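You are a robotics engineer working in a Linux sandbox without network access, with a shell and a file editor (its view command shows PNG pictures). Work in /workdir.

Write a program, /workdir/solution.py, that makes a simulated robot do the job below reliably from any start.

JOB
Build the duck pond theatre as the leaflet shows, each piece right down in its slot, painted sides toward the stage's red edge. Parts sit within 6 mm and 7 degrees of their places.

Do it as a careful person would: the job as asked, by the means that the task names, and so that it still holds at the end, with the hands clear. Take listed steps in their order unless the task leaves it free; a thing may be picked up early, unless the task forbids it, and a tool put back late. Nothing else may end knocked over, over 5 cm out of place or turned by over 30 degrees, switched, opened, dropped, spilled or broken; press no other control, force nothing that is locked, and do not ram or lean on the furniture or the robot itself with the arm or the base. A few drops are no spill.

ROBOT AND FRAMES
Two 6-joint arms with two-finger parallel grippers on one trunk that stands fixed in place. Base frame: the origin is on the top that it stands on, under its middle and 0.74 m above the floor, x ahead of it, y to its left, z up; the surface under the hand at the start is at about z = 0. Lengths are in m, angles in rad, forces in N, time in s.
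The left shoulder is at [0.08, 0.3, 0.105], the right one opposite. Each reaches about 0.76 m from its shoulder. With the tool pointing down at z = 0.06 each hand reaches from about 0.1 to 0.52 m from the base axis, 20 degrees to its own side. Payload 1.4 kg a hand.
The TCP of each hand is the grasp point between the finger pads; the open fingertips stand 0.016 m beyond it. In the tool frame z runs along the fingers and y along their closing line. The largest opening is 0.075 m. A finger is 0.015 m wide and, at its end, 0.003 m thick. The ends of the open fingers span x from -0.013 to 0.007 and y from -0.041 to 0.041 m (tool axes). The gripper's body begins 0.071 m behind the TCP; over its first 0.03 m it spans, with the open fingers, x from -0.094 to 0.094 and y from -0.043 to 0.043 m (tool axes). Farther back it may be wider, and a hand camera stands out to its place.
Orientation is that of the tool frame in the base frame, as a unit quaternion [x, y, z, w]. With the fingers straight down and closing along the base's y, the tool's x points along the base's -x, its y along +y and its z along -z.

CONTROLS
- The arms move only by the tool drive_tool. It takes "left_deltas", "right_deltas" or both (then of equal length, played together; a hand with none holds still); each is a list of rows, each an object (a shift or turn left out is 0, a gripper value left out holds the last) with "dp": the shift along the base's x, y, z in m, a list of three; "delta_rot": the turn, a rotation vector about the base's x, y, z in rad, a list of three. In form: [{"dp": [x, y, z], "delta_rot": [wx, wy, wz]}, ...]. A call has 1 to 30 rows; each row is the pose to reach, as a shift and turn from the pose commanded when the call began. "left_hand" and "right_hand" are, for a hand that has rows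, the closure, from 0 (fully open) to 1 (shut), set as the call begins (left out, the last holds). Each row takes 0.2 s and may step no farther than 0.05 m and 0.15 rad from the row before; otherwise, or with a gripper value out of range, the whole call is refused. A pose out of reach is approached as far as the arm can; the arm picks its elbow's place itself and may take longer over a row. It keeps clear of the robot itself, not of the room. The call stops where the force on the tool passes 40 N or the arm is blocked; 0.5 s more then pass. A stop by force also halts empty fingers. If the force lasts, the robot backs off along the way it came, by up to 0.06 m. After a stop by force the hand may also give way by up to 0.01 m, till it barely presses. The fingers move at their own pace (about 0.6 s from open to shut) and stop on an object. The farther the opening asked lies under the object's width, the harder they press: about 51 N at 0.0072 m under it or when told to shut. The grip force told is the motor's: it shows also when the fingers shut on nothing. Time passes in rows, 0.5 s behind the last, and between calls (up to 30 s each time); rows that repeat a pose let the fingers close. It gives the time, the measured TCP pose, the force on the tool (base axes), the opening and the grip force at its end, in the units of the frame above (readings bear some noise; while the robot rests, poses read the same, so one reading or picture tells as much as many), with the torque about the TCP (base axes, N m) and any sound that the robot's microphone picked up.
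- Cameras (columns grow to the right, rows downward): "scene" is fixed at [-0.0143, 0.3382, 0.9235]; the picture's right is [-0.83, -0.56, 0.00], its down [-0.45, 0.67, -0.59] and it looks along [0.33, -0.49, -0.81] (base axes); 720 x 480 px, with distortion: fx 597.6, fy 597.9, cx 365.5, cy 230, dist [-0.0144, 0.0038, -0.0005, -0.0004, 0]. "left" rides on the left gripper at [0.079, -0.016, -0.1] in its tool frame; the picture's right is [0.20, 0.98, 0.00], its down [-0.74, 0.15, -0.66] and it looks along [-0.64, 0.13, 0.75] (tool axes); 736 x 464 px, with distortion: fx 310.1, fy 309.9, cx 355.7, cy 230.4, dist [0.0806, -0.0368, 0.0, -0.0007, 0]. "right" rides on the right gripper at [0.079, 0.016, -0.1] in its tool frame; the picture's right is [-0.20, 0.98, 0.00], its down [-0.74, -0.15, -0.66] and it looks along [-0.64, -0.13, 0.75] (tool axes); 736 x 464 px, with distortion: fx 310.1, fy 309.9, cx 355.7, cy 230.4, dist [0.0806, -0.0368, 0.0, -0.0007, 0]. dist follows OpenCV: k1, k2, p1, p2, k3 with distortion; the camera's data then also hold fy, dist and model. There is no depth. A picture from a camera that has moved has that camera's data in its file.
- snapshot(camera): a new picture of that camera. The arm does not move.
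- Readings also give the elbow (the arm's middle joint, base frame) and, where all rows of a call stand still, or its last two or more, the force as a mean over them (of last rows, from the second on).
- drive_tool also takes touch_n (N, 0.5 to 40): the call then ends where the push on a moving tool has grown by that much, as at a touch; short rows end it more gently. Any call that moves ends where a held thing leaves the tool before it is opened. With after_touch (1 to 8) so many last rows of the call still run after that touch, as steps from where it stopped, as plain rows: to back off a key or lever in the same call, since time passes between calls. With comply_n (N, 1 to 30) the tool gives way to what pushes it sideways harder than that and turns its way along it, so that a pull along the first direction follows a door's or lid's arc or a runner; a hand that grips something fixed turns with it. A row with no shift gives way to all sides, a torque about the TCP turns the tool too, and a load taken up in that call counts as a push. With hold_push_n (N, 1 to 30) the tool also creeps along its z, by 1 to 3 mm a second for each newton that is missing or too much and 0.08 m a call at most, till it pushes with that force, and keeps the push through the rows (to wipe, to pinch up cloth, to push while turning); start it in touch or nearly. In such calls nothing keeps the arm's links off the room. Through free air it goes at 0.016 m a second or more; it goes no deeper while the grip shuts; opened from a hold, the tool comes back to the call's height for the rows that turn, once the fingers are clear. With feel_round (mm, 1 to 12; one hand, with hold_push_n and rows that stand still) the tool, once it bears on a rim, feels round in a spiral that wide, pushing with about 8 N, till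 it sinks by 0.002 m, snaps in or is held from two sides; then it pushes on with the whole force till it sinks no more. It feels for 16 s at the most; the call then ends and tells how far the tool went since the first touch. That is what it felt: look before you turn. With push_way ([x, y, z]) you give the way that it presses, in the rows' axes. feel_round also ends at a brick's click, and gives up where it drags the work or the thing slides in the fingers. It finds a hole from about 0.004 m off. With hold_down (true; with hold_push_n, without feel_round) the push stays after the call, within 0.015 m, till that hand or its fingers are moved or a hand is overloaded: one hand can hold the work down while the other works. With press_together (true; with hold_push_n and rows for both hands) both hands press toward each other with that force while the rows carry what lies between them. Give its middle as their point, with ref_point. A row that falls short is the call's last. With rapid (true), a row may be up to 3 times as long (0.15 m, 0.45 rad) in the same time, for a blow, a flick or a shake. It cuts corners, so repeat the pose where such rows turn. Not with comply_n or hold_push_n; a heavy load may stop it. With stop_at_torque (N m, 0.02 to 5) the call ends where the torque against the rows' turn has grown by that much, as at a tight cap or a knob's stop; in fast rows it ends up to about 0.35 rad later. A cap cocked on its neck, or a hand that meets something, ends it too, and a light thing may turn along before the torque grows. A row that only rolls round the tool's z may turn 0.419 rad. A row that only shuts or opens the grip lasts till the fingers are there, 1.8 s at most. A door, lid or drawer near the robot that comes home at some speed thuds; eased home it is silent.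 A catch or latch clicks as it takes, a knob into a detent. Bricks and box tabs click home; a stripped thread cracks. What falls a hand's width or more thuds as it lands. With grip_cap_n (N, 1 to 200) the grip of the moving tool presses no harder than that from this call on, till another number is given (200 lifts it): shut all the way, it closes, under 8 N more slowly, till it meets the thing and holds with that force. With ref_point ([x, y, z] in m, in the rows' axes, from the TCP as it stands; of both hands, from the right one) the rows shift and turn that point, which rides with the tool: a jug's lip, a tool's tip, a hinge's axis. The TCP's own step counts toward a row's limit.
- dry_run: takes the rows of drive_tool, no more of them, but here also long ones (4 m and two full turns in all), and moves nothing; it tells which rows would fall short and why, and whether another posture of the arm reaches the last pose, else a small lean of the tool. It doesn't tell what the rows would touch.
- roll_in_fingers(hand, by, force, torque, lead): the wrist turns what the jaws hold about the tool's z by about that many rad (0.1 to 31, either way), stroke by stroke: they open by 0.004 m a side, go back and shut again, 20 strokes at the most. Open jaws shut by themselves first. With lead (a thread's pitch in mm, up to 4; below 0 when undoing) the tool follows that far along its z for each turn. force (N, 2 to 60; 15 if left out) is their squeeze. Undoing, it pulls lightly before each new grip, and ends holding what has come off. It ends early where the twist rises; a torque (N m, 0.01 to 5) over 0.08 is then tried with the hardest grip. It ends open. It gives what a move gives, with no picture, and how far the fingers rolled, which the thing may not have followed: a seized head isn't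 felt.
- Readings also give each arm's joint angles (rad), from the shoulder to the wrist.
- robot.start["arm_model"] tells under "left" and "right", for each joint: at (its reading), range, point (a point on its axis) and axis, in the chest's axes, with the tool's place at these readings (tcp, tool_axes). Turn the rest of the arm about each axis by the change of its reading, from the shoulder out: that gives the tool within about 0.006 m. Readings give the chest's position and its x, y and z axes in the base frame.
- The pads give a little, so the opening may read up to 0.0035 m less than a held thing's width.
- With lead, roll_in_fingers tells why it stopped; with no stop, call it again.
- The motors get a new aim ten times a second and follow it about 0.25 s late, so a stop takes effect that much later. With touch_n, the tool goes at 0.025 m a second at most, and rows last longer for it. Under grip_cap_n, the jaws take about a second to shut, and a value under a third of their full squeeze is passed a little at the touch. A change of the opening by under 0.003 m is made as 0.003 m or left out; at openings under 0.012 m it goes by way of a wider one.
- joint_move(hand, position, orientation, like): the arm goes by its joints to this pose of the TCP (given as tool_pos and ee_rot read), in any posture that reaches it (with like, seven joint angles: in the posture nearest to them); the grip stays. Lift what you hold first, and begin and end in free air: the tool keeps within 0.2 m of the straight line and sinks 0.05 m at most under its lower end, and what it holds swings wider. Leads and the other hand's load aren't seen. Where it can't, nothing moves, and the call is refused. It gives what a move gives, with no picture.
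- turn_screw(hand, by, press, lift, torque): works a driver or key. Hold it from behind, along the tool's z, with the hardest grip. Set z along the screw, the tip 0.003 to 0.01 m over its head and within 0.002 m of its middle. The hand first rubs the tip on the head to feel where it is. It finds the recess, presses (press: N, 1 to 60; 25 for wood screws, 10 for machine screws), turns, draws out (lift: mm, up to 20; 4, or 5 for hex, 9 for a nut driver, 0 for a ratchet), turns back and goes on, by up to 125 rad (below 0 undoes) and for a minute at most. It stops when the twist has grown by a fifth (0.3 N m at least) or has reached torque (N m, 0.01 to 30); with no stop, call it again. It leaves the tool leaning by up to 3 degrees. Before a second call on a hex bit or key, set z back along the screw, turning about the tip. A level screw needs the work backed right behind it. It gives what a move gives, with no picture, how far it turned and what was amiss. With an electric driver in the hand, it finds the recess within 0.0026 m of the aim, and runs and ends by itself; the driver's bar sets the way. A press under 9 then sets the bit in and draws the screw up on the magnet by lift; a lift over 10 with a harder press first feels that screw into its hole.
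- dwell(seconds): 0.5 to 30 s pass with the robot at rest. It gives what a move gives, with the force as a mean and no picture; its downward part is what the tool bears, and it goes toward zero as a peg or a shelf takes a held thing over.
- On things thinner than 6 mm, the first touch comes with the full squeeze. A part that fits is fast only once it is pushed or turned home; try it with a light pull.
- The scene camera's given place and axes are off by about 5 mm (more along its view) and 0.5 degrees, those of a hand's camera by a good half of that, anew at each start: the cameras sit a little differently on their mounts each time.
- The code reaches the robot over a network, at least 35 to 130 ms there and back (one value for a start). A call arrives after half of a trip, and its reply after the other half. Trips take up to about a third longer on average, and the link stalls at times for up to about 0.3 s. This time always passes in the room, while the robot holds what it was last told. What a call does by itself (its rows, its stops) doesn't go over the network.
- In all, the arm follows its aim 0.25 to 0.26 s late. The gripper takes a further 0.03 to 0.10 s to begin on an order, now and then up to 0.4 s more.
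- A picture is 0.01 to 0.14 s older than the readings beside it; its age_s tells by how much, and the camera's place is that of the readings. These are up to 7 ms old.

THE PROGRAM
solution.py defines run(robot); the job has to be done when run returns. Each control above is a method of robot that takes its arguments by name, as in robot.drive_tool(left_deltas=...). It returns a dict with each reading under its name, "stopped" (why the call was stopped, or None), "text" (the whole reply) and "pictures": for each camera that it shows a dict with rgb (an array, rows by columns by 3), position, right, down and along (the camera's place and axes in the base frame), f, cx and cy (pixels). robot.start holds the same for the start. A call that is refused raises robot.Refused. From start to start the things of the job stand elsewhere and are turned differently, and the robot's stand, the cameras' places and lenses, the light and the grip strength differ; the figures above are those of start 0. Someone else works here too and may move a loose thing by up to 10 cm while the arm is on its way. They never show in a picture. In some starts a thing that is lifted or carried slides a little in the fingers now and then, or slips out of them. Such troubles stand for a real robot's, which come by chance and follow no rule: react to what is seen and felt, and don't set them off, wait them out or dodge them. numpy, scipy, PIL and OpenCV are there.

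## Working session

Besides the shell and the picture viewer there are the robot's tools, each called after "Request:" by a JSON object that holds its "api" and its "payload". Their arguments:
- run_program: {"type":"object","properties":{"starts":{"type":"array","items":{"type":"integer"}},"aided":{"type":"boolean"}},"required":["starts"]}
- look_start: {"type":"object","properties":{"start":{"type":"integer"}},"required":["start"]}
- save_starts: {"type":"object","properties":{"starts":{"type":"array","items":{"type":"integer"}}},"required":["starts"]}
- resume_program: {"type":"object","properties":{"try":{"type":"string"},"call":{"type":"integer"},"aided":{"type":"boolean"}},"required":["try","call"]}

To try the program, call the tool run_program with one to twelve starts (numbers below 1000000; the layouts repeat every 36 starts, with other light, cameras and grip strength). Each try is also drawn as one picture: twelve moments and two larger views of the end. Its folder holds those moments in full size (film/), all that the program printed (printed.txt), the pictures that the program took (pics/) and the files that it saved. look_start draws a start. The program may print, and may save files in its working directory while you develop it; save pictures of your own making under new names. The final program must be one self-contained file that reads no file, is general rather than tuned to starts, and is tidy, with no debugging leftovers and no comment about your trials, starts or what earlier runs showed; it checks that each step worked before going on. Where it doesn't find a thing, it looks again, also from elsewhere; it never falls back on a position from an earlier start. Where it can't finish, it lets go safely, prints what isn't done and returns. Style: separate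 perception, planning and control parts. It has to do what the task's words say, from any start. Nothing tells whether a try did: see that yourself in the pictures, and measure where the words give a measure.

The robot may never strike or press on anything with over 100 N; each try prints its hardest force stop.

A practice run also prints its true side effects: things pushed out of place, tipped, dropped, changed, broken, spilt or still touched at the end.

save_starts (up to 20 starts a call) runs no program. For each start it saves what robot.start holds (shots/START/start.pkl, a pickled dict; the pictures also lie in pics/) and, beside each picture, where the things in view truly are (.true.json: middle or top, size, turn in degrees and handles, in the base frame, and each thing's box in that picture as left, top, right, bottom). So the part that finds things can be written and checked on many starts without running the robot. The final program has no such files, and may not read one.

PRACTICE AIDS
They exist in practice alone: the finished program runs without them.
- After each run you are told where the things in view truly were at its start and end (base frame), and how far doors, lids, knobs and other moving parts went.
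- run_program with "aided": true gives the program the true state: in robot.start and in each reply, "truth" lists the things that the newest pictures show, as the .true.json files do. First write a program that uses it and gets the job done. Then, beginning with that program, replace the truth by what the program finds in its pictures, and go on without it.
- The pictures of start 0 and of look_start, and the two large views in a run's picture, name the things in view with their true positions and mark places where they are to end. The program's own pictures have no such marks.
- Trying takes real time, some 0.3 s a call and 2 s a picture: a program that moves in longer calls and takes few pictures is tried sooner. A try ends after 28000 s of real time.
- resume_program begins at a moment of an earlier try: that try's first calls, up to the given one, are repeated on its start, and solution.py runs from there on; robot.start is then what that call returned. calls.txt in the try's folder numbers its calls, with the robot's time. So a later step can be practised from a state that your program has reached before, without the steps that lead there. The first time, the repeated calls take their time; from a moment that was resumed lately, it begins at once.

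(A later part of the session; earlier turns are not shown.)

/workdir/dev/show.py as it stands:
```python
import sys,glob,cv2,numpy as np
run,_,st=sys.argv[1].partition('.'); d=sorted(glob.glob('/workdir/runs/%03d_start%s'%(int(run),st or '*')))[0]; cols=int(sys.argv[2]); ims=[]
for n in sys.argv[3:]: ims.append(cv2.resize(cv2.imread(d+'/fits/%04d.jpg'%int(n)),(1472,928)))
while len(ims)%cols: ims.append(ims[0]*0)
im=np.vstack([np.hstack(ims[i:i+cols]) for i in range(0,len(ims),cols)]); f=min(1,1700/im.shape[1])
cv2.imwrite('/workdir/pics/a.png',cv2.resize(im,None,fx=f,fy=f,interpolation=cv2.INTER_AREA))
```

```bash
cd /workdir; grep -n "" runs/028_start514/full.txt | sed -n '/\[24[0-9]\]/,$p' | cut -c1-260 | grep -v settle | head -120
```

```text
512:  [242] jolted arch
514:    look 245 left b:77/0.75 stage:858/0.86 arch:124/0.53 [-0.1 -0.1 0.3 1.2 -0.5 1.1] [-0. -0.  0.1 0.4 -0.2 -0.4] [ 0.9 2.9 1.8 1.4 1.9 -0.1]
515:    look 245 left b:77/0.78 stage:860/0.86 arch:122/0.54 J:arch [ 0.  0.2 -0.1 0.2 0.5 2.1] [-0.1 0.  0. -0.1 0.  0.3] [ 0.9 3.9 1.9 2. -0.1 0.2]
516:    look 245 left b:79/0.78 stage:860/0.86 arch:125/0.46 J:arch [ 0.1 0.2 -0.1 0.2 0.6 2.2] [-0.1 0.  0. -0.1 0.  0.4] [-0.3 0.1 -1.4 -0. -0.5 0.7]
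518:  [247] shut [-0.7 -1.3  0.7  2.5 -3.3  7.2] 0.0119 0.013000000000000001
519:== [250] arch t=701 cpu=180
520:    look 253 right b:692/0.98 stage:310/0.82 arch:446/0.89 left :97/0.92 right:177/0.92 [ -0.  0.3 -0.7 -7.4 -15.4  0.3] [ 0.1 -0.1 0.1 0.8 0.  0.3] [-1. -3.4 -8.7 29.6 10.1 1.1] [-0. -0.  0.  0.1 0.2 -1.5] [-0.1 0. -0.1 4.1 2.1 -0.1]
521:    look 254 left b:244/0.97 stage:3/1.00 arch:136/0.81 left :0/0.00 right:100/0.95 [ 0.4 -0.3 0.2 0.2 -4.7 2. ] [-0. -0. -0.  0. -0. -0.1] [ 0.9 0.6 -0.2 1.8 -7.9 1.5] [ 0. -0. -0.  0.  0.2 -0. ] [-0.2 0.  0. -0.3 -0.9 -1.9]
522:    look 254 left b:242/0.97 stage:3/1.00 arch:130/0.87 left :0/0.00 right:100/0.95 J:arch [ 0.5 -0.1 0.3 0.5 -4.9 1.4] [-0.  0. -0.  0. -0. -0.1] [ 1.1 2.7 -0.6 12.2 -7.2 3.4] [ 0. -0. -0.  0.  0.2 0. ] [-0.2 -0.  0. -0.3 -0.9 -2.2]
523:    look 254 left b:245/0.97 stage:3/1.00 arch:126/0.88 left :0/0.00 right:101/0.96 J:arch [ 0.4 -0.1 0.3 0.5 -4.8 1.5] [-0.  0. -0.  0. -0. -0.1] [ 1.  9.7 -0.2 -1.4 -7.4 2.8] [ 0. -0. -0.  0.  0.2 0. ] [-0.2 0.  0. -0.3 -0.9 -2.1]
524:  [254] jolted arch
525:    look 255 right b:691/0.99 stage:315/0.83 arch:426/0.68 left :97/0.93 right:176/0.93 [-0.2 0.3 -0.3 -1. -1.1 -0.2] [ 0.1 -0.1 0.1 0.7 0.1 0.2] [-0. -1.6 0.  1.7 0.4 -0.1] [ 0. -0. -0.1 -0.1 -0. -1.2] [-0.  0.1 -0.  1.  0.2 -0. ]
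526:    look 255 right b:691/0.99 stage:315/0.83 arch:426/0.68 left :97/0.93 right:176/0.93 J:arch [-0.2 0.3 -0.3 -1. -1.1 -0.2] [ 0.1 -0.1 0.1 0.7 0.1 0.2] [-0. -1.5 0.  1.7 0.4 -0.2] [ 0. -0. -0.1 -0.1 -0. -1.3] [-0.  0.1 -0.  1.  0.3 -0. ]
527:    look 255 right b:691/0.99 stage:315/0.83 arch:425/0.68 left :97/0.93 right:176/0.93 J:arch [-0.2 0.3 -0.3 -1. -1.1 -0.2] [ 0.1 -0.1 0.1 0.7 0.1 0.2] [-0.1 -1.5 0.  1.6 0.4 -0.2] [ 0. -0. -0.1 -0.1 -0. -1.3] [-0.  0.1 -0.  1.  0.2 -0. ]
529:    look 257 right b:692/0.98 stage:323/0.83 arch:450/0.66 left :103/0.88 right:167/0.51 [-0.1 0.2 -0.2 -0.6 -0.7 0.2] [ 0.1 -0.1 0.1 0.6 0.  0.2] [-0.4 -1.4 -1.2 -0.5 3.3 -4.5] [ 0.  0. -0.1 -0.1 -0.4 -1.5] [ 0.1 -1.  0.  3.5 23.2 -2.3]
530:    look 257 right b:692/0.98 stage:324/0.83 arch:452/0.66 left :103/0.89 right:168/0.94 J:right [-0.1 0.2 -0.2 -0.6 -0.7 0.2] [ 0.1 -0.1 0.1 0.7 0.1 0.2] [-0.4 -1.4 -1.2 -0.5 3.3 -4.7] [ 0. -0. -0.1 -0.1 -0.2 -1.7] [-0.4 -0.3 1. 34. 15.7 3.3]
531:    look 257 right b:692/0.98 stage:323/0.83 arch:466/0.90 left :102/0.89 right:167/0.49 J:arch [-0.1 0.2 -0.2 -0.6 -0.7 0.2] [ 0.1 -0.1 0.1 0.6 0.  0.2] [-0.6 -7.6 -1.2 2.2 5.2 -1.2] [ 0.  0. -0.1 -0. -0.4 -1.7] [ 0.1 -1.  0.  3.3 22.9 -2.1]
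532:    look 257 right b:692/0.98 stage:322/0.83 arch:465/0.90 left :102/0.90 right:167/0.50 J:arch [-0.1 0.2 -0.2 -0.6 -0.7 0.2] [ 0.1 -0.1 0.1 0.6 0.  0.2] [-0.6 -7.7 -1.1 2.3 5.2 -1.2] [ 0.  0. -0.1 -0. -0.4 -1.6] [ 0.1 -1.  0.  3.2 22.9 -2.2]
533:  [257] jolted right pillar
534:    look 258 left b:243/0.99 stage:10/1.00 arch:124/0.90 left :0/0.00 right:94/0.95 [ 0.2 -0.3 -0.8 1.1 -2.  1.3] [-0.  0.  0. -0. -0.1 -0.1] [ 0.5 0.3 -0.  2.4 -5.  3.9] [-0.  0.  0. -0.  0.2 0. ] [ 0.  0.  0.1 0.5 -1.1 0.5]
536:    look 260 left b:242/0.99 stage:3/1.00 arch:124/0.86 left :0/0.00 right:98/0.84 [-0.2 -0.1 -0.1 -0.1 2. -4.2] [-0. 0. -0. 0. -0. -0.] [-0.6 -0.2 -0. -0.3 0.8 -3. ] [-0. 0. 0. -0. -0. 0.] [-0.  0.  0.2 1.3 -4.3 -0.9]
538:    look 262 left b:243/0.98 stage:2/1.00 arch:124/0.88 left :0/0.00 right:92/0.82 [-0.2 0.1 0.2 -0.6 0.6 -1.5] [-0. -0. 0. -0. -0. -0.] [-0.3 -0.  0.3 -0.4 0.2 -0.8] [-0. 0. 0. -0. -0. 0.] [ 0.1 0.  0.1 0.6 -2.1 -0.5]
540:    look 264 left b:242/1.00 stage:9/1.00 arch:127/0.87 left :0/0.00 right:86/0.95 [-0.2 -0.1 0.1 -0.5 0.9 -2.7] [-0. -0.  0. -0. -0. -0.1] [-0.5 -0.1 0.1 -0.4 0.5 -1.8] [-0. -0. -0. 0. -0. 0.] [ 0.1 0.  0.  0.4 -1.2 -0.1]
542:    look 266 left b:242/0.99 stage:4/1.00 arch:125/0.85 left :0/0.00 right:88/0.89 [-0.2 0.  0.1 0.3 0.5 -0.5] [-0. -0. 0. -0. -0. -0.] [-0.3 0. -0.  0.1 0.3 0.3] [-0. -0. -0. 0. -0. 0.] [ 0.1 0.  0.  0.2 -0.6 -0.2]
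543:    look 266 left b:243/0.99 stage:5/1.00 arch:126/0.86 left :0/0.00 right:88/0.91 J:arch [-0.2 0.  0.1 0.2 0.5 -0.5] [-0. -0. 0. -0. -0. -0.] [-0.2 0.3 -0.1 -0.2 0.3 0.2] [-0. -0. -0. 0. -0. 0.] [ 0.1 0.  0.  0.2 -0.6 -0.3]
544:    look 266 left b:242/0.99 stage:5/1.00 arch:127/0.86 left :0/0.00 right:88/0.89 J:arch [-0.2 0.  0.1 0.2 0.4 -0.5] [-0. -0. 0. -0. -0. -0.] [-0.3 0.7 -0.1 -1.7 0.2 0.1] [-0. -0. -0. 0. -0. 0.] [ 0.1 0.  0.  0.2 -0.6 -0.3]
545:  [266] lined [ 0.3 -0.6 -0.1  7.5 14.5 -2.4] 4 [ 0.1 -0.1 -1.   2.1  1.1  0. ]
546:  [267] plunged [ 0.5 -1.2 10.1 -0.2 -1.2  9.1] 0
547:  [268] pushed [ 0.1  1.  11.   1.1  1.1 14.6]
548:    look 269 right b:690/0.99 stage:335/0.81 arch:444/0.66 left :112/0.87 right:176/0.39 [ 0.  0. -0. -1.1 -2.1 -0.2] [ 0. -0.1 0.1 0.2 -0. -3.9] [-0. -0.8 0.4 -5.3 1.1 -0.6] [ 0.5 0.4 0.1 -0.5 -1.4 -2.5] [-0.7 0.6 -0.4 -0.4 -0.5 -4.5]
549:    look 269 right b:691/0.98 stage:336/0.79 arch:444/0.66 left :112/0.83 right:180/0.94 J:right [ 0.  0. -0.1 -1. -2.2 -0.2] [ 0.2 -0.2 0.1 0.4 -0.2 0.3] [-0. -0.8 0.4 -5.3 1.1 -0.5] [ 0.2 -0.1 0.1 -0.6 -1.4 0.5] [ 0.  -0.2 -1.1 -34. -10.1  0.2]
550:    look 269 right b:690/0.99 stage:336/0.82 arch:450/0.88 left :112/0.87 right:176/0.39 J:arch [ 0.  0. -0. -1.1 -2.1 -0.2] [ 0. -0.1 0.1 0.2 -0. -3.9] [-0. -7.3 0.6 -5.  3.6 -1.1] [ 0.4 0.4 0.1 -0.5 -1.5 -2.5] [-0.7 0.6 -0.4 -0.3 -0.5 -4.5]
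551:    look 269 right b:690/0.98 stage:336/0.82 arch:450/0.88 left :112/0.90 right:176/0.39 J:arch [ 0.  0. -0. -1. -2.1 -0.2] [ 0. -0.1 0.1 0.2 -0. -4. ] [-0. -7.2 0.6 -4.9 3.6 -1.1] [ 0.5 0.4 0.1 -0.6 -1.4 -2.5] [-0.7 0.6 -0.4 -0.4 -0.5 -4.6]
552:  [269] jolted right pillar
553:    look 271 right b:634/0.97 stage:366/0.91 arch:307/0.66 left :146/0.91 right:174/0.94 [ 0.7 0.2 -0. -1.5 -6.2 -0.7] [ 0. -0.1 0.  0.4 -0.1 0.8] [ 0. -0. -0.1 3.  1. -0.9] [0. 0. 0.1 0.1 0.7 2.2] [ 0.2 -0. -0.3 -0.8 3.5 2.5]
554:    look 271 right b:635/0.97 stage:366/0.91 arch:318/0.89 left :143/0.93 right:174/0.94 J:arch [ 0.7 0.1 -0. -1.4 -6.3 -0.7] [ 0. -0.1 0.  0.4 -0.1 0.8] [ 0.1 -6.5 0.2 6.5 0.9 1.3] [0. 0. 0.1 0.1 0.6 2.2] [ 0.2 -0. -0.3 -0.8 3.5 2.6]
555:  [271] jolted arch
556:    look 272 right b:635/0.97 stage:367/0.92 arch:319/0.90 left :144/0.91 right:175/0.94 [ 0.  0.1 -0.2 -0.6 -0.8 -0.3] [-0. -0.  0.  0.4 -0.1 0.5] [ 0.  0.1 -0.2 0.4 1.7 0.5] [ 0.  0.2 0.1 -0.2 0.9 3.3] [ 0. -0.1 -0.  0.3 -0.3 -0.4]
557:    look 273 left b:222/0.97 stage:0/0.00 arch:136/0.82 left :0/0.00 right:112/0.87 [ 0.2 0.1 -0.2 1.9 -1.  4.3] [ 0.  0.  0.  0. -0. -0.1] [ 0.6 0.7 -0.1 1.8 -2.3 2.4] [ 0.  0.  0.  0.  0. -0.1] [-0.2 -0.1 0.2 0.7 -2.3 -2.1]
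558:    look 273 left b:219/0.98 stage:0/0.00 arch:133/0.90 left :0/0.00 right:112/0.87 J:arch [ 0.3 0.3 -0.1 2.1 -0.9 3.9] [ 0. 0. 0. -0. -0. -0.] [ 0.7 3. -0.4 13. -2.6 4.8] [ 0. -0. -0. 0. -0. -0.] [-0.2 -0.1 0.1 0.7 -2.2 -2.3]
559:  [273] jolted arch
560:    look 274 right b:634/0.97 stage:367/0.91 arch:319/0.92 left :144/0.93 right:174/0.94 [-0.  0.1 -0.2 -0.4 -0.3 -0.2] [-0.  0.  0.  0.4 -0.  0.4] [ -0.  -2.1  0.1 -10.6  0.2 -0.3] [ 0.  0.1 0. -0. -0.2 1.2] [ 0. -0.  0.  0.2 -0.  0. ]
562:    look 276 left b:236/0.98 stage:8/0.77 arch:132/0.83 left :0/0.00 right:102/0.96 [ 0.6 0. -0.2 0.2 -1.4 3.1] [-0.  0. -0.  0.1 -0.1 -0.2] [ 0.9 0.4 0.2 1.1 -1.  1.5] [-0.  0.  0.  0.  0. -0.1] [-0.  0. -0. -0.5 0.6 -0.2]
563:    look 276 left b:234/0.97 stage:6/1.00 arch:130/0.88 left :0/0.00 right:101/0.96 J:arch [ 0.7 0.2 0.  0.4 -1.2 2.8] [-0.  0. -0.  0.1 -0.1 -0.2] [ 1.  2.3 -0. 11.6 -0.9 3.2] [ 0. 0. 0. 0. -0. -0.] [-0.  0. -0. -0.5 0.7 -0.5]
564:  [276] jolted arch
565:    look 277 right b:633/0.97 stage:368/0.91 arch:320/0.87 left :141/0.28 right:169/0.94 [-0.  0.1 -0.1 -0.3 -0.2 -0.3] [-0. -0.  0.  0.5 0.1 0.3] [ -0.1 -2.1 -0.4 -10.6  0.3  0. ] [-0.1 0.2 0.  0.2 0.1 -0. ] [ 0. -0. -0.  0.4 -0.1 0.1]
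566:    look 277 right b:634/0.97 stage:375/0.91 arch:320/0.88 left :145/0.93 right:169/0.94 J:left  [-0.  0.1 -0.1 -0.2 -0.2 -0.2] [-0. -0.  0.  0.5 0.  0.3] [ -0.1 -2.  -0.3 -10.4  0.3  0. ] [ -0.1 -0.  1.6 -56.7 -5.8 -1. ] [ 0. -0. -0.  0.3 -0.2 0.1]
567:  [277] jolted left pillar
569:    look 279 left b:262/0.99 stage:22/0.74 arch:134/0.84 left :0/0.00 right:89/0.92 [ 0.2 -0.1 -0.3 0.2 -1.2 2. ] [-0.  0. -0.  0.1 -0.3 -0.6] [ 0.5 0.2 0.3 1.6 -1.2 0.8] [-0.  0.  0. -0.2 0.2 -0. ] [-0.  0.  0. -0. -0.1 0.4]
570:    look 279 left b:264/0.99 stage:22/0.74 arch:129/0.91 left :0/0.00 right:88/0.93 J:arch [ 0.3 -0. -0.  0.6 -0.9 1.9] [-0.  0. -0.  0.2 -0.2 -0.6] [ 0.5 2.1 0.2 9.2 -1.1 2.1] [ 0. 0. -0. -0. 0. -0.] [-0.  0. -0. -0. -0.  0.1]
571:    look 279 left b:263/0.99 stage:22/0.74 arch:123/0.86 left :0/0.00 right:89/0.94 J:arch [ 0.3 -0. -0.  0.5 -0.9 1.9] [-0.  0. -0.  0.1 -0.2 -0.6] [ 0.5 6.3 0.2 2.6 -1.3 1.8] [ 0. 0. -0. -0. 0. -0.] [-0.  0. -0. -0. -0.  0.3]
573:    look 281 left b:262/0.98 stage:14/0.86 arch:133/0.84 left :0/0.00 right:92/0.95 [ 0.3 -0.1 0.3 -1.5 -1.4 1.8] [-0.  0. -0.  0.2 -0.2 -0.4] [ 0.5 -0.  0.6 -0.5 -1.5 0.5] [-0.  0.  0. -0.1 0.1 -0. ] [-0.1 0.  0.  0.1 -0.6 0.1]
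574:    look 281 left b:263/0.98 stage:14/0.80 arch:130/0.89 left :0/0.00 right:92/0.95 J:arch [ 0.3 -0.1 0.4 -1.4 -1.3 1.6] [-0.  0. -0.  0.2 -0.2 -0.4] [ 0.5 1.5 0.5 3.7 -1.3 1.4] [-0. 0. 0. -0. 0. -0.] [-0.1 -0.  0.  0.1 -0.6 0.1]
575:    look 281 left b:263/0.98 stage:14/0.80 arch:128/0.91 left :0/0.00 right:92/0.95 J:arch [ 0.3 -0.1 0.4 -1.4 -1.3 1.6] [-0.  0. -0.  0.2 -0.2 -0.4] [ 0.5 1.6 0.5 4. -1.3 1.4] [-0. 0. 0. -0. 0. -0.] [-0.1 -0.  0.  0.1 -0.6 0.1]
577:    look 283 left b:265/0.99 stage:22/0.78 arch:134/0.85 left :0/0.00 right:91/0.95 [-0.3 -0.3 -0.5 1.4 1.4 -1.6] [-0.  0. -0.  0.1 -0.2 -0.5] [-0.5 -0.1 -0.6 2.1 0.8 -1.6] [-0. 0. 0. -0. 0. -0.] [-0.  0.  0. -0. -0.1 0.1]
578:    look 283 left b:265/0.99 stage:22/0.78 arch:134/0.90 left :0/0.00 right:90/0.94 J:arch [-0.2 -0.2 -0.5 1.5 1.4 -1.7] [-0.  0. -0.  0.1 -0.2 -0.5] [-0.4 1.3 -0.9 8.9 0.9 -0.7] [ 0. 0. 0. -0. 0. -0.] [-0.  0.  0.  0. -0.1 0.1]
579:    look 283 left b:265/0.99 stage:22/0.78 arch:133/0.90 left :0/0.00 right:90/0.94 J:arch [-0.2 -0.2 -0.5 1.5 1.4 -1.7] [-0.  0. -0.  0.1 -0.2 -0.5] [-0.4 1.4 -0.9 8.6 0.8 -0.7] [ 0. 0. 0. -0. 0. -0.] [-0.  0.  0.  0. -0.1 0. ]
581:    look 285 left b:258/0.98 stage:3/1.00 arch:134/0.87 left :0/0.00 right:94/0.96 [ 0.1 0.1 -0.1 0.7 0.3 0. ] [-0.  0. -0.  0.1 -0. -0.1] [ 0.  0.2 -0.2 1.2 0.  0.1] [-0. 0. 0. -0. -0. -0.] [-0.  0.  0.  0. -0.2 0.1]
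582:  [285] lined [-0.4 -0.4  0.2  7.9 -4.8 -0.3] 5 [ 0.1 -0.1 -1.   2.1  1.1  0. ]
583:  [286] plunged [-0.5 -0.1 10.  -0.6 -0.1  8.1] 1
584:  [287] pushed [ 1.  -0.1 10.3  1.1 -0.  15.1]
585:    look 288 right b:632/0.97 stage:371/0.90 arch:308/0.89 left :136/0.72 right:176/0.93 [ 0. -0. -0. -0.5 -0.8 0.2] [-0. -0.1 0.  0.3 -0.1 1. ] [-0.3 -0.2 0.2 -5.3 1.5 -1. ] [-0.1 -0.5 -0.1 2. 37.1 4.2] [ 0.1 -0. -0.  0. -0.6 0.2]
586:    look 289 left b:215/0.99 stage:1/1.00 arch:132/0.85 left :0/0.00 right:101/0.96 [ 0.  0.  0.1 -0.3 -1.1 0.5] [-0.  0. -0.  0. -0. -0.1] [ 0.2 0.3 0.  1.2 -1.4 0.2] [ 0.  0.  0.  0.1 -0. -0.1] [-0.  0.1 -0. -0.4 0.8 -0.4]
587:    look 289 left b:213/0.99 stage:1/1.00 arch:130/0.89 left :0/0.00 right:99/0.97 J:arch [ 0.1 0.1 0.2 -0. -1.2 0.1] [ 0.  0. -0.  0. -0. -0.1] [ 0.3 1.8 -0.3 12.5 -1.9 2. ] [ 0. 0. -0. -0. 0. -0.] [-0.  0. -0. -0.4 0.7 -0.8]
588:    look 289 left b:213/0.99 stage:1/1.00 arch:123/0.87 left :0/0.00 right:100/0.97 J:arch [ 0.1 0.1 0.2 -0.1 -1.1 0.2] [-0.  0. -0.  0. -0. -0.1] [ 0.2 6.7 -0.3 3.4 -2.  1.3] [ 0. 0. -0. -0. 0. -0.] [-0.  0. -0. -0.4 0.8 -0.7]
590:    look 291 left b:203/0.99 stage:0/0.00 arch:132/0.83 left :0/0.00 right:103/0.94 [-0.  0. -0.  0.3 0.4 0.1] [-0.  0.  0. -0.  0. -0.1] [-0.  0.2 -0.  0.9 0.7 -0.3] [-0.  0.  0.  0. -0. -0.1] [-0.1 0. -0. -0.3 0.1 -1.1]
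591:    look 291 left b:202/1.00 stage:0/0.00 arch:131/0.89 left :0/0.00 right:103/0.94 J:arch [ 0.  0.1 0.  0.4 0.3 -0.1] [-0.  0. -0. -0. -0. -0.1] [ 0.1 1.5 -0.4 14.8 -0.2 1.8] [-0. 0. 0. 0. -0. -0.] [-0.  0. -0. -0.3 0.1 -1.2]
592:    look 291 left b:202/1.00 stage:0/0.00 arch:131/0.88 left :0/0.00 right:103/0.94 J:arch [ 0.  0.1 0.  0.5 0.3 -0.1] [-0.  0. -0.  0.  0. -0.1] [ 0.1 1.5 -0.5 15. -0.3 1.8] [-0. 0. 0. 0. -0. -0.] [-0.1 0. -0. -0.3 0.1 -1.2]
594:    look 293 left b:202/0.99 stage:0/0.00 arch:131/0.84 left :0/0.00 right:104/0.93 [ 0.2 0.1 0. -0.1 0.  0.8] [-0.  0.  0.  0. -0. -0.1] [0.3 0.3 0. 0.6 0.1 0.7] [-0.  0.  0.  0. -0. -0.1] [-0.1 0. -0. -0.2 -0.2 -0.5]
595:    look 293 left b:203/0.99 stage:0/0.00 arch:130/0.88 left :0/0.00 right:103/0.93 J:arch [0.3 0.2 0.1 0. 0. 0.6] [-0.  0.  0. -0.  0. -0.1] [ 0.4 1.5 -0.3 12.7 -0.6 2.4] [-0. 0. 0. 0. -0. -0.] [-0.1 0. -0. -0.1 -0.2 -0.6]
596:    look 293 left b:203/0.99 stage:0/0.00 arch:128/0.88 left :0/0.00 right:103/0.93 J:arch [ 0.3 0.2 0.1 -0.  0.  0.6] [-0.  0. -0. -0.  0. -0.1] [ 0.4 1.5 -0.3 12.8 -0.7 2.4] [-0. 0. 0. 0. -0. -0.] [-0.1 0. -0. -0.1 -0.2 -0.6]
598:    look 295 left b:201/0.99 stage:0/0.00 arch:133/0.85 left :0/0.00 right:100/0.92 [-0.3 -0.1 0.1 -0.2 0.4 -1.2] [-0. 0. -0. 0. -0. -0.] [-0.4 -0.  0.  0.5 0.2 -1. ] [-0. 0. 0. 0. -0. -0.] [-0.  0. -0. -0.2 -0. -0.2]
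599:    look 295 left b:200/1.00 stage:0/0.00 arch:132/0.89 left :0/0.00 right:99/0.93 J:arch [-0.3 -0.1 0.1 -0.2 0.3 -1.4] [-0. 0. -0. -0. 0. -0.] [-0.3 0.9 -0.4 12.5 -0.4 0.5] [-0. 0. -0. 0. -0. -0.] [ 0.  0. -0. -0.1 -0. -0.2]
600:    look 295 left b:200/1.00 stage:0/0.00 arch:131/0.88 left :0/0.00 right:99/0.93 J:arch [-0.3 -0.1 0.1 -0.2 0.3 -1.4] [-0. 0. 0. -0. -0. -0.] [-0.3 0.9 -0.4 12.7 -0.4 0.5] [-0. 0. 0. 0. -0. -0.] [-0.  0. -0. -0.1 -0. -0.2]
602:    look 297 left b:213/0.96 stage:2/1.00 arch:132/0.85 left :0/0.00 right:99/0.95 [ 0.  0. -0. -0.  0.4 0.5] [-0.  0. -0.  0. -0. -0.1] [0. 0.1 0. 0.8 0. 0.4] [-0. 0. 0. -0. -0. -0.] [-0.  0. -0. -0.1 -0.2 -0.3]
603:    look 297 left b:211/0.97 stage:2/1.00 arch:132/0.87 left :0/0.00 right:99/0.95 J:arch [0. 0.1 0. 0.1 0.4 0.4] [-0.  0. -0.  0. -0. -0.1] [ 0.1 1.1 -0.3 9.7 -0.2 1.6] [ 0. 0. -0. -0. -0. -0.] [-0.  0. -0. -0.1 -0.2 -0.3]
604:    look 297 left b:211/0.97 stage:2/1.00 arch:123/0.86 left :0/0.00 right:99/0.95 J:arch [0. 0. 0. 0.1 0.5 0.5] [-0.  0. -0.  0. -0. -0.1] [ 0.2 6.4 -0.4 -0.1 -0.3 0.9] [ 0. 0. -0. -0. -0. -0.] [-0.  0. -0. -0.1 -0.2 -0.3]
606:    look 299 left b:216/0.98 stage:4/1.00 arch:132/0.86 left :0/0.00 right:100/0.94 [ 0.1 -0.  0. -0.1 0.  0.2] [-0.  0. -0.  0.1 -0. -0.1] [ 0.1 0.1 0.  0.6 -0.3 0.1] [ 0. 0. 0. -0. -0. -0.] [-0.1 0. -0. -0. -0.3 -0.2]
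608:    look 301 left b:203/0.98 stage:0/0.00 arch:131/0.85 left :0/0.00 right:97/0.96 [ 0.1 -0.  0.1 -0.2 -0.6 0.4] [-0. 0. 0. -0. 0. -0.] [ 0.2 0.1 0.1 0.3 -0.5 0.1] [-0. 0. 0. 0. -0. -0.] [-0.  0. -0. -0.2 -0.4 -0.1]
609:    look 301 left b:202/0.99 stage:0/0.00 arch:128/0.86 left :0/0.00 right:97/0.96 J:arch [ 0.2 0.  0.1 -0.1 -0.6 0.3] [-0. 0. -0. 0. 0. -0.] [ 0.3 0.9 -0.1 8.7 -0.9 1.3] [-0. 0. -0. 0. -0. -0.] [-0.  0. -0. -0.2 -0.3 -0.2]
610:    look 301 left b:202/0.99 stage:0/0.00 arch:122/0.86 left :0/0.00 right:97/0.96 J:arch [ 0.2 -0.  0.1 -0.2 -0.5 0.4] [-0. 0. 0. 0. -0. -0.] [ 0.4 7.1 -0.2 -3. -0.7 0.4] [-0. 0. 0. 0. -0. -0.] [-0.  0. -0. -0.2 -0.3 -0.2]
611:  [301] lined [ -0.3   0.4   0.5 -10.8 -25.9  -0. ] 6 [ 0.1 -0.1 -1.   2.1  1.1  0. ]
612:  [302] plunged [ 0.9  1.2 10.   1.6  1.2 12.9] 2
613:  [303] pushed [-0.6  1.5  9.8  1.   1.5 12.4]
614:    look 304 right b:651/0.97 stage:378/0.90 arch:305/0.90 left :147/0.74 right:177/0.94 [ 0. -0.1 -0.1 -1. -0.1 -1.1] [ 0. -0.  0.1 0.4 0.1 1.1] [-0.2 -0.8 0.9 -3.2 1.2 -0. ] [ -0.3 -0.5 -0.  0.6 -15.2  1.6] [ 0.1 -0.  0.  0.1 0.3 2.1]
615:    look 305 left b:220/0.97 stage:5/1.00 arch:134/0.84 left :0/0.00 right:101/0.97 [ 0. -0.2 0.4 -2.3 -1.4 0.1] [ 0.  0.1 -0.  0.1 -0.1 -0.2] [ 0.1 0.2 0.  0.9 -1.8 -0.2] [ 0.  0.1 0. -0.1 0. -0. ] [-0.  0. -0. -0.1 -0.1 -1.1]
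616:    look 305 left b:219/0.97 stage:5/1.00 arch:132/0.88 left :0/0.00 right:101/0.96 J:arch [ 0.1 -0.1 0.4 -2. -1.7 -0.3] [ 0.  0. -0.  0.1 -0. -0.1] [ 0.3 1.4 -0.5 13.6 -2.5 1.5] [ 0.  0. -0. -0.1 0.  0. ] [-0.  0. -0.  0. -0.3 -1.4]
617:    look 305 left b:219/0.97 stage:5/1.00 arch:126/0.87 left :0/0.00 right:101/0.97 J:arch [ 0.1 -0.1 0.4 -2. -1.6 -0.2] [ 0.  0. -0.  0.1 -0.1 -0.2] [ 0.3 5.8 -0.5 5.4 -2.6 0.9] [ 0.  0. -0. -0.1 0. -0. ] [-0.  0. -0. -0. -0.3 -1.3]
619:    look 307 left b:262/0.98 stage:3/1.00 arch:132/0.86 left :0/0.00 right:91/0.95 [ 0.4 0.1 -0.6 2.8 1.9 1.8] [-0.  0. -0.  0. -0. -0.2] [ 0.4 0.3 -0.8 2.6 1.  1. ] [-0.  0. -0. -0. -0. -0.1] [-0.1 -0.  0.  0.1 -0.5 0.5]
621:    look 309 left b:244/0.98 stage:1/1.00 arch:132/0.87 left :0/0.00 right:91/0.90 [-0.1 -0.  0. -0.1 0.4 -1. ] [-0. 0. -0. 0. -0. -0.] [-0.2 0.1 -0.  0.8 -0.1 -1. ] [-0. 0. 0. -0. -0. -0.] [-0.  0.  0.  0.1 -0.3 0.3]
623:    look 311 left b:244/0.98 stage:1/1.00 arch:133/0.85 left :0/0.00 right:88/0.95 [ 0.  0.1 -0.  0.3 -0.1 0.8] [-0. 0. -0. 0. -0. 0.] [ 0.1 0.2 -0.1 0.9 -0.3 -0. ] [-0. 0. 0. -0. -0. -0.] [-0.  0.  0.  0. -0.2 0.2]
624:    look 311 left b:244/0.98 stage:2/1.00 arch:133/0.89 left :0/0.00 right:87/0.97 J:arch [ 0.  0.1 0.  0.5 -0.2 0.6] [-0. 0. -0. 0. -0. -0.] [ 0.1 1.1 -0.5 11.1 -0.4 1.1] [-0. 0. 0. -0. 0. 0.] [-0.  0. -0.  0. -0.2 0.1]
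625:    look 311 left b:243/0.98 stage:1/1.00 arch:133/0.89 left :0/0.00 right:87/0.97 J:arch [ 0.  0.1 0.  0.5 -0.3 0.6] [-0. 0. -0. 0. -0. -0.] [ 0.1 1.2 -0.6 11.4 -0.4 1.2] [-0. 0. 0. -0. -0. 0.] [-0.  0. -0.  0. -0.2 0.1]
627:    look 313 left b:229/0.99 stage:2/1.00 arch:132/0.89 left :0/0.00 right:93/0.94 [ 0.  0. -0.  0.2 -0.4 -0.4] [-0. 0. -0. 0. -0. -0.] [-0.  0.1 -0.1 0.9 -0.4 -0.6] [-0. 0. 0. -0. -0. -0.] [-0.  0. -0. -0.  0.1 0. ]
628:  [313] lined [ 0.2 -0.3 -2.6 -1.4 -5.7  1.4] 4 [ 0.1 -0.1 -1.   2.1  1.1  0. ]
629:  [314] plunged [-1.4  0.6  9.6 -1.   0.6 12.1] 3
630:  [315] pushed [-0.7 -0.3  9.4 -0.5 -0.3 12.5]
631:    look 316 right b:643/0.97 stage:374/0.90 arch:309/0.88 left :137/0.76 right:177/0.93 [ 0.1 -0.  0. -0.2 -0.7 -0.7] [ 0. -0.1 0.1 0.5 0.  0.1] [-0.2 -0.1 0.8 -2.3 1.3 -0.1] [-0.1 -0.6 -0.1 2.7 12. -0.2] [ 0. -0.1 -0.  0.5 -0.5 0.3]
632:    look 317 left b:227/0.97 stage:3/1.00 arch:135/0.87 left :0/0.00 right:96/0.92 [-0.1 -0.  0.5 -2.3 -1.5 -0.2] [ 0.  0. -0.  0. -0.  0.1] [ 0.1 0.1 -0.  0.6 -2.4 -0.4] [ 0. 0. -0. -0. -0. 0.] [ 0.1 0.1 -0. -0.3 0.7 0.1]
634:    look 319 left b:221/0.98 stage:4/1.00 arch:135/0.89 left :0/0.00 right:97/0.93 [-0.1 -0.1 -0.2 0.8 1.1 -0.6] [-0.  0. -0.  0.1 -0. -0.2] [-0.3 0.1 -0.4 1.5 0.6 -1. ] [-0.  0.  0. -0. -0. -0.1] [-0.1 0.  0.  0.1 -0.3 -0.3]
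636:    look 321 left b:212/0.96 stage:1/1.00 arch:133/0.86 left :0/0.00 right:97/0.93 [ 0.1 -0.  0.4 -1.4 -1.1 0.2] [-0. 0. -0. 0. -0. -0.] [ 0.1 0.  0.4 -0.4 -0.9 -0. ] [-0. 0. 0. -0. -0. -0.] [-0.  0. -0. -0.1 -0.1 -0.4]
637:  [321] lined [  0.2  -0.2  -0.7  -5.5 -19.   -1.5] 2 [ 0.1 -0.1 -1.   2.1  1.1  0. ]
638:  [322] plunged [ 0.5  1.3 10.3  0.3  1.3 12.7] 4
639:  [323] pushed [ 0.6  1.1  9.8  1.4  1.1 12.7]
640:    look 324 right b:641/0.97 stage:374/0.91 arch:309/0.89 left :149/0.79 right:177/0.95 [ 0.1 -0. -0.  0.1 -0.8 -0. ] [-0. -0.1 0.1 0.4 0.1 0.1] [-0.2 -0.5 0.4 1.4 1.5 0.5] [-0.2 -0.6 -0.  6.6 -6.9 -1.6] [-0. -0.1 0.  0.3 -0.2 0.3]
641:    look 325 left b:210/0.97 stage:4/1.00 arch:135/0.86 left :0/0.00 right:102/0.95 [-0.1 -0.1 0.3 -1.6 -0.8 0.4] [ 0.  0.1 -0.  0. -0. -0.1] [ 0.1 0.2 0.  0.9 -1. -0.2] [ 0.  0.1 0. -0. -0. -0. ] [ 0.  0.1 -0. -0.5 0.7 -1. ]
643:    look 327 left b:198/0.98 stage:0/0.00 arch:130/0.89 left :0/0.00 right:101/0.93 [ 0.3 0.3 -0.2 1.3 0.3 0.9] [-0.  0.  0.  0.  0. -0.1] [ 0.4 0.5 -0.4 1.6 0.5 0.6] [-0.  0. -0.  0. -0. -0.1] [-0.1 0. -0. -0.2 -0.2 -0.1]
645:    look 329 left b:207/0.97 stage:0/0.00 arch:132/0.85 left :0/0.00 right:94/0.97 [-0.2 -0.1 -0. -0.  0.5 -0.9] [-0. 0. -0. -0. -0. -0.] [-0.3 0. -0.1 1.  0.1 -0.7] [-0. 0. 0. -0. -0. -0.] [-0.  0. -0. -0.2 -0.2 -0. ]
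647:    look 331 left b:223/0.96 stage:1/1.00 arch:133/0.87 left :0/0.00 right:94/0.94 [ 0.2 0.1 -0.1 0.3 -0.2 0.6] [-0. 0. -0. 0. -0. -0.] [ 0.2 0.2 -0.1 0.8 -0.4 0.2] [-0. 0. -0. 0. -0. -0.] [-0.1 0. -0.  0. -0.3 0. ]
649:    look 333 left b:204/0.98 stage:0/0.00 arch:132/0.87 left :0/0.00 right:93/0.96 [-0.1 -0.  0.1 -0.4 0.5 -0.4] [-0. 0. 0. 0. -0. 0.] [-0.1 0.1 0.  0.6 0.1 -0. ] [-0. 0. 0. 0. -0. -0.] [-0.  0. -0. -0.2 0.  0. ]
651:    look 335 left b:235/0.97 stage:3/1.00 arch:133/0.88 left :0/0.00 right:91/0.96 [ 0. -0. -0.1 0.3 0.1 -0.4] [-0.  0. -0.  0. -0. -0.1] [-0.  0.1 -0.2 0.8 -0.1 -0.4] [ 0. 0. -0. -0. -0. -0.] [-0.  0. -0. -0.  0.1 0.1]
653:    look 337 left b:200/0.99 stage:0/0.00 arch:132/0.87 left :0/0.00 right:93/0.95 [-0.2 -0.  0. -0.1 0.6 -0.6] [-0. 0. 0. 0. 0. 0.] [-0.2 0. -0.1 0.6 0.2 -0.2] [-0. 0. -0. 0. -0. 0.] [ 0.  0. -0. -0.1 0.  0.1]
655:    look 339 left b:251/0.98 stage:0/0.00 arch:133/0.87 left :0/0.00 right:86/0.97 [ 0.2 0.1 -0.1 0.4 -0.8 0.8] [ 0. 0. 0. -0. -0. 0.] [ 0.3 0.1 -0.2 0.6 -0.7 0.6] [ 0. -0. -0. 0. -0. 0.] [-0.  0. -0.  0. -0.2 0.1]
657:    look 341 left b:237/0.97 stage:2/1.00 arch:132/0.90 left :0/0.00 right:94/0.96 [-0.1 -0.1 -0.1 0.4 0.3 -0.5] [-0.  0. -0.  0. -0. -0.1] [-0.1 0. -0.3 0.8 0. -0.2] [ 0. 0. -0. -0. -0. 0.] [-0. 0. -0. 0. -0. 0.]
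658:  [341] lined [-0.2  0.1 -2.9 10.  -4.7 -0.5] 8 [ 0.1 -0.1 -1.   2.1  1.1  0. ]
659:  [342] plunged [-0.2 -1.2  6.  -0.5 -1.2  3.1] 5
660:    look 344 right b:645/0.97 stage:372/0.90 arch:320/0.86 left :130/0.88 right:156/0.94 [ 0.1 -0.1 -0. -0.9 -0.9 -0. ] [ 0.1 -0.  0.  0.5 0.  0. ] [-0.6 -1.5 -0.4 -7.9 7.2 -2.1] [-0.1 -0.5 -0.  6.1 2.8 -2.2] [ 0.1 0.1 0.2 -3.3 -3.8 1.6]
661:    look 345 left b:233/0.99 stage:26/0.63 arch:133/0.87 left :0/0.00 right:91/0.95 [-0. -0.2 -0.2 -0.8 -0.7 1.9] [-0.1 0. -0.  0. -0.3 -1.2] [ 0.5 0.6 0.  1.8 -5.8 1.8] [ 0.  0.1 -0.  0.  0. -0.2] [-0.1 -0.  0. -0.5 1.3 -1.1]
662:  [345] sunk [-0.7 -0.5  0.7 -0.6 -0.5  1.9] True -0.00027753517855926447
663:    look 348 left b:300/0.99 stage:50/0.94 arch:130/1.00 left :0/0.00 right:62/1.00 [ 0. -0.1 -0.1 -0. -0.1 -0.8] [ 0.1 -0.1 0. -0. -0.1 -1.6] [ 0.6  0.  -0.5  4.9 -12.3  7. ] [ 0.2 -0. -0.  0. -0. -1.5] [-0.1 -0.  0. -0.1 4.7 -5.1]
```

```bash
cd /workdir; cat src/p4_edges.py
```

```text
# ======================================================================================
# Perception: fitting the model's edges to pictures
# ======================================================================================


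def tones(colours):
    """Colours in a space where shade counts for little and hue for much."""
    logs = np.log(colours + np.float32(25))
    return logs - np.float32(0.25) * (logs[..., :1] + logs[..., 1:2] + logs[..., 2:])


class View:
    """A picture, its lens, the pose of its camera in the board's frame, how far off the robot covers each pixel,
    and the fingers as they stood."""

    def __init__(self, picture):
        self.image = np.asarray(picture["rgb"], np.float32)
        self.size = np.array(self.image.shape[1::-1])
        self.focal = np.array([picture["f"], picture.get("fy", picture["f"])])
        self.centre = np.array([picture["cx"], picture["cy"]])
        self.lens = np.array(picture.get("dist", np.zeros(5)), float)
        axes = Rotation.from_matrix(np.c_[picture["right"], picture["down"], picture["along"]]).as_matrix()
        self.told = pose(picture["position"], axes)
        self.pose = self.told.copy()
        self.cover = np.full(self.image.shape[:2], np.inf, np.float32)
        self.fingers, self._slopes = [], {}

    def pixels(self, local):
        x, y = (local[..., :2] / np.maximum(local[..., 2:], 1e-3)).T
        k1, k2, p1, p2, k3 = self.lens
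        r = np.minimum(x * x + y * y, 2.4)
        gain = 1 + r * (k1 + r * (k2 + r * k3))
        bent = np.stack([x * gain + 2 * p1 * x * y + p2 * (r + 2 * x * x),
                         y * gain + 2 * p2 * x * y + p1 * (r + 2 * y * y)]).T
        return bent * self.focal + self.centre

    def project(self, points):
        return self.pixels(carry(inverse(self.pose), points))

    def pixel_rates(self, points):
        """How the points' pixels change as they move, n x 2 x 3."""
        here = self.project(points)
        return np.stack([(self.project(points + step) - here) / 1e-5 for step in np.eye(3) * 1e-5], axis=2)

    def rays(self, pixels):
        matrix = np.array([[self.focal[0], 0, self.centre[0]], [0, self.focal[1], self.centre[1]], [0, 0, 1]])
        flat = cv2.undistortPoints(np.asarray(pixels, float).reshape(-1, 1, 2), matrix, self.lens)[:, 0]
        return unit(np.c_[flat, np.ones(len(flat))]) @ self.pose[:3, :3].T

    def shows(self, points, border=4):
        local = carry(inverse(self.pose), points)
        pixels = self.pixels(local)
        shown = (local[:, 2] > 0.02) & (pixels > border).all(1) & (pixels < self.size - 1 - border).all(1)
        cells = pixels[shown].astype(int)
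        shown[shown] = local[shown, 2] < self.cover[cells[:, 1], cells[:, 0]]
        return shown

    def cover_with(self, centres, radii):
        local = carry(inverse(self.pose), centres)
        for index in np.argsort(-local[:, 2]):
            spot, radius = local[index], radii[index]
            way = unit(spot)
            sideways = unit(np.cross(way, (0.1, 1, 0)))
            rim = spot + 1.1 * radius * ellipse(0, 0, 1) @ np.array([sideways, np.cross(way, sideways)])
            if rim[:, 2].max() > 0.01 and way[2] > 0.15:
                rim[:, 2] = np.maximum(rim[:, 2], 0.01)
                outline = cv2.convexHull(self.pixels(rim).astype(np.int32))
                cv2.fillConvexPoly(self.cover, outline, float(spot[2] - radius))

    def colours(self, pixels):
        grid = np.asarray(pixels, np.float32).reshape(len(pixels), -1, 2)
        found = cv2.remap(self.image, grid[..., 0], grid[..., 1], cv2.INTER_LINEAR, borderMode=cv2.BORDER_REPLICATE)
        return found.reshape(*np.shape(pixels)[:-1], 3)

    def slopes(self, blur, pixels):
        """Gradients of the tones along columns and rows, scaled so that a step's peak is its height."""
        stride = max(1, int(blur / 2))
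        if blur not in self._slopes:
            gradients = np.gradient(cv2.GaussianBlur(tones(self.image), (0, 0), blur), axis=(1, 0))
            self._slopes[blur] = np.float16(np.concatenate(gradients, axis=2)[::stride, ::stride] * 2.5 * blur)
        cells = np.clip(np.rint(pixels / stride).astype(int), 0, (self.size - 1) // stride)
        return np.float32(self._slopes[blur][cells[..., 1], cells[..., 0]])


def floor(origin, rays):
    """Where rays meet the table's plane; far off for those that do not sink."""
    return origin + rays * origin[2] / np.maximum(-rays[:, 2:], 1e-4)


def trace(origin, rays, bodies, shrink=0.0):
    """The distance to the first body along each ray, and the colour expected there."""
    reach = np.full(len(rays), np.inf)
    colours = np.where((np.abs(floor(origin, rays)[:, :2]) < TABLE_REACH * MM).all(1)[:, None], TABLE, WALL).astype(float)
    for body in bodies:
        start, ways = carry(inverse(body.pose), origin), rays @ body.pose[:3, :3]
        middle, radius = (body.shape.low + body.shape.high) / 2, np.linalg.norm(body.shape.high - body.shape.low) / 2
        offset = middle - start
        near = np.flatnonzero(offset @ offset - np.maximum(ways @ offset, 0) ** 2 < (radius + MM) ** 2)
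        for solid in body.shape.solids if len(near) else ():
            hit, distance, colour = solid.cast(start, ways[near], shrink, body.pose[2, :3])
            nearer = distance < reach[near[hit]]
            hit = near[hit[nearer]]
            reach[hit], colours[hit] = distance[nearer], colour[nearer]
    return reach, colours


class Edges:
    """The edge points of a body that a view should show, with the step in tone expected across each."""
    LEAST_STEP = 0.12

    def __init__(self, view, body, scene, pitch=4.0):
        self.view, self.body = view, body
        shape, eye = body.shape, view.pose[:3, 3]
        points = carry(body.pose, shape.points)
        first, second = np.einsum("nfc,nc->fn", shape.facets, unit(shape.points - carry(inverse(body.pose), eye)))
        grazed = (first != 0) & (second == 0) & (first > -0.16)
        chosen = np.flatnonzero(view.shows(points) & (first * second <= 0) & ~grazed)
        along = view.project(points[chosen] + shape.directions[chosen] @ body.pose[:3, :3].T * shape.SPACING)
        along -= view.project(points[chosen])
        dense = shape.rank[chosen] < np.linalg.norm(along, axis=1) / pitch
        for finger in view.fingers:
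            dense &= finger.shape.distance(carry(inverse(finger.pose), points[chosen])) > 1.5 * MM
        chosen, along = chosen[dense], unit(along[dense])
        lengths = np.linalg.norm(points[chosen] - eye, axis=1)
        clear = trace(eye, unit(points[chosen] - eye), scene, 0.3 * MM)[0] > lengths - 0.5 * MM
        chosen, along, lengths = chosen[clear], along[clear], lengths[clear]
        normals, steps = np.c_[-along[:, 1], along[:, 0]], np.zeros((len(chosen), 3))
        if len(chosen):
            pixels = view.project(points[chosen])
            sides = tones(trace(eye, view.rays(np.r_[pixels + 1.3 * normals, pixels - 1.3 * normals]), scene)[1])
            steps = sides[:len(chosen)] - sides[len(chosen):]
        strong = np.linalg.norm(steps, axis=1) > self.LEAST_STEP
        self.index, self.normals = chosen[strong], normals[strong]
        self.heights, self.tints = np.linalg.norm(steps[strong], axis=1), unit(steps[strong])
        self.tolerances = np.hypot(0.9, 0.25 * MM * view.focal[0] / lengths[strong])
        self.found = self.strengths = self.misses = self.clarity = None

    def __len__(self):
        return len(self.index)

    def points(self):
        return carry(self.body.pose, self.body.shape.points[self.index])

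    def search(self, span, most=4):
        """Finds the likeliest real edges along each point's normal, within span pixels."""
        offsets = np.arange(-span - 1, span + 1.01, 0.5)
        pixels = self.view.project(self.points())
        line = pixels[:, None] + offsets[:, None] * self.normals[:, None]
        along = np.c_[self.normals[:, 1], -self.normals[:, 0]][:, None]
        profile = sum(self.view.colours(line + side * along) for side in (-1, 0, 1)) / 3
        close = profile[:, np.abs(offsets) <= 1.5]
        self.clarity = np.clip([(close.max((1, 2)) - 40) / 50, (250 - close.min((1, 2))) / 25, (self.heights - 0.1) / 0.15], 0, 1).prod(0)
        plain, steps = (p[:, 3:] + p[:, 2:-1] - p[:, 1:-2] - p[:, :-3] for p in (profile, tones(profile)))
        sizes = np.linalg.norm(steps, axis=2)
        matching = np.einsum("nkc,nc->nk", steps, self.tints) / (sizes + 1e-6)
        plain = np.linalg.norm(plain - 0.5 * plain.mean(2, keepdims=True), axis=2)
        response = np.where(matching > 0.3, np.sqrt(np.abs(matching)) * plain, 0)
        before, here, after = response[:, :-2], response[:, 1:-1], response[:, 2:]
        peak = (here >= before) & (here > after) & (before > 0) & (after > 0)
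        strength = np.clip((sizes[:, 1:-1] - 0.02) / (0.3 * self.heights[:, None] + 0.03), 0, 1)
        strength *= peak * np.clip(1.4 * matching[:, 1:-1], 0, 1)
        places = offsets[2:-3] + 0.25 + 0.25 * (before - after) / np.minimum(before - 2 * here + after, -1e-6)
        best = np.argsort(-strength + 0.01 * np.abs(offsets[2:-3]), axis=1)[:, :most]
        self.strengths = np.take_along_axis(strength, best, 1)
        places = np.where(self.strengths > 0, np.take_along_axis(places, best, 1), 0)
        self.found = places + (pixels * self.normals).sum(1)[:, None]

    def weigh(self, width):
        """Each point's distance to its best edge at this width of doubt, and its weight."""
        gaps = self.found - (self.view.project(self.points()) * self.normals).sum(1)[:, None]
        weights = self.strengths / (1 + (gaps / width) ** 2) ** 2
        best = weights.argmax(1)[:, None]
        gaps, strengths = np.take_along_axis(gaps, best, 1)[:, 0], np.take_along_axis(self.strengths, best, 1)[:, 0]
        self.misses = np.where(strengths > 0.2, np.abs(gaps) / self.tolerances, np.inf)
        return gaps, weights.max(1)


class Fit:
    """Moves the loose cameras and bodies, within their joint covariance, till the model's edges meet the pictures'."""
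    NOISE, GOOD = 0.9, 0.55

    def __init__(self, views, targets, scene, loose, covariance):
        self.views, self.targets, self.scene, self.loose = views, targets, scene, loose
        self.start = [thing.pose.copy() for thing in loose]
        values, vectors = np.linalg.eigh(covariance)
        kept = values > 1e-14
        self.root = vectors[:, kept] * np.sqrt(values[kept])
        self.state = np.zeros(kept.sum())
        self.information = np.eye(kept.sum())
        self.sets = []

    def _place(self, state):
        self.state = state
        for thing, start, step in zip(self.loose, self.start, (self.root @ state).reshape(-1, 6)):
            thing.pose = nudged(start, step)

    def _sample(self, pitch):
        sets = (Edges(view, body, self.scene + view.fingers, pitch) for view in self.views for body in self.targets)
        self.sets = [edges for edges in sets if len(edges)]

    def _rates(self, edges):
        points = edges.points()
        rates = edges.view.pixel_rates(points)
        full = np.zeros((len(points), 2, len(self.root)))
        for place, thing in enumerate(self.loose):
            sign = 1 if thing is edges.body else -1 if thing is edges.view else 0
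            if sign:
                arms = (points - thing.pose[:3, 3])[:, None]
                full[:, :, 6 * place:6 * place + 6] = sign * np.concatenate([rates, np.cross(arms, rates)], axis=2)
        return full @ self.root

    def hunt(self, rng, draws=500):
        """A random search that narrows down on the best overlap of the edges, from blurred to sharp."""
        width = np.eye(len(self.state)) * 1.3
        for _ in range(9):
            self._sample(9.0)
            if not self.sets:
                return
            rates = [self._rates(edges) for edges in self.sets]
            across = np.vstack([np.einsum("nc,ncp->np", e.normals, r) for e, r in zip(self.sets, rates)])
            doubt = np.percentile(np.linalg.norm(across @ width, axis=1), 75)
            if doubt < 1.6:
                return
            blur = min((1.5, 2.5, 4.0, 7.0), key=lambda b: abs(b - 0.35 * doubt))
            for _ in range(2):
                centre = np.zeros(len(self.state)) if _ == 0 else centre
                steps = centre + rng.standard_normal((draws, len(self.state))) @ width.T
                steps[0] = centre
                scores = self._overlap(rates, steps, blur, rng) - 0.002 * np.square(self.state + steps).sum(1)
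                best = steps[np.argsort(-scores)[:draws // 25]]
                weights = np.linspace(1, 0.1, len(best)) ** 3
                centre = weights @ best / weights.sum()
                width = np.linalg.cholesky(0.7 * np.cov(best.T).reshape(width.shape) + 0.3 * width @ width.T * 0.6)
            self._place(self.state + centre)

    def _overlap(self, rates, steps, blur, rng):
        total, count = np.zeros(len(steps)), 0
        share = min(1.0, 350 / sum(len(edges) for edges in self.sets))
        for edges, rate in zip(self.sets, rates):
            some = rng.random(len(edges)) < share
            view = edges.view
            pixels = view.project(edges.points()[some]) + np.einsum("ncp,sp->snc", rate[some], steps)
            pattern = (edges.normals[some, :, None] * edges.tints[some, None]).reshape(-1, 6)
            slopes = view.slopes(blur, pixels)
            match = np.einsum("snk,nk->sn", slopes, pattern)
            match = np.maximum(match, 0) ** 2 / (np.linalg.norm(slopes, axis=2) + 1e-6)
            total += np.tanh(match / (0.4 * edges.heights[some] + 0.04)).sum(1)
            count += some.sum()
        return total / max(count, 1)

    def refine(self, stages=((7, (4.0, 2.5, 1.6)), (3, (1.2, 0.8, 0.8)))):
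        for span, widths in stages:
            self._sample(4.0)
            for edges in self.sets:
                edges.search(span)
            across = [np.einsum("nc,ncp->np", edges.normals, self._rates(edges)) for edges in self.sets]
            for width in np.repeat(widths, 2):
                self.information, pull = np.eye(len(self.state)), -self.state
                for edges, rates in zip(self.sets, across):
                    gaps, weights = edges.weigh(width)
                    weighted = rates.T * weights / max(self.NOISE, width) ** 2
                    self.information = self.information + weighted @ rates
                    pull = pull + weighted @ gaps
                self._place(self.state + np.linalg.solve(self.information, pull))
        for edges in self.sets:
            edges.weigh(1.0)
        return self

    def covariance(self):
        return self.root @ np.linalg.solve(self.information, self.root.T)

    def support(self, body=None, view=None):
        """How many edge points should show clearly, and the share that lie on a real edge."""
        sets = [edges for edges in self.sets if body in (None, edges.body) and view in (None, edges.view)]
        count = sum(edges.clarity.sum() for edges in sets)
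        return count, float(sum(edges.clarity[edges.misses < 1].sum() for edges in sets) / max(count, 1))

    def lead(self, body=None, view=None):
        """How many more of them lie on a real edge than a good fit needs."""
        count, share = self.support(body, view)
        return count * (share - self.GOOD)
```

```bash
cd /workdir; python3 dev/show.py 28.514 2 257 277 288 324; cat dev/replay.py
```

```text
import sys; sys.path.insert(0,'/workdir/dev')
import lib
from lib import *
lib.SAY=lambda *a:0
def replay(run,st,upto,setup=None):
    f=sorted(glob.glob('/workdir/runs/%03d_start%s'%(run,st)))[0]; d=pickle.load(open(f+'/log.pkl','rb'))
    pics={v['n']:v['pic'] for v in d['views']}; mount={v['n'] for v in d['views'] if v['targets']==[None,None]}
    class R:
        def snapshot(s,camera): return {'pictures':{camera:dict(pics[s.n],rgb=cv2.imread(f+'/fits/%04d.png'%s.n)[...,::-1])}}
    r=R(); w=World(); e=Eyes(r,w); first=next(x[2] for x in d['log'] if x[0]!='snapshot'); w.belief.note(first); views={}
    if setup: setup(w)
    for n,(name,kw,rep) in enumerate(d['log'][:upto],1):
        r.n=n
        if name!='snapshot': w.belief.note(rep)
        elif n==1: e.find_board('scene')
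        elif n in mount: e.calibrate_mount(kw['camera'])
        elif n in pics: v=views[n]=e.view(kw['camera']); v.sight=e.examine(v); v.scene=e.place(v)
    FITS.clear()
    return w,e,views
```

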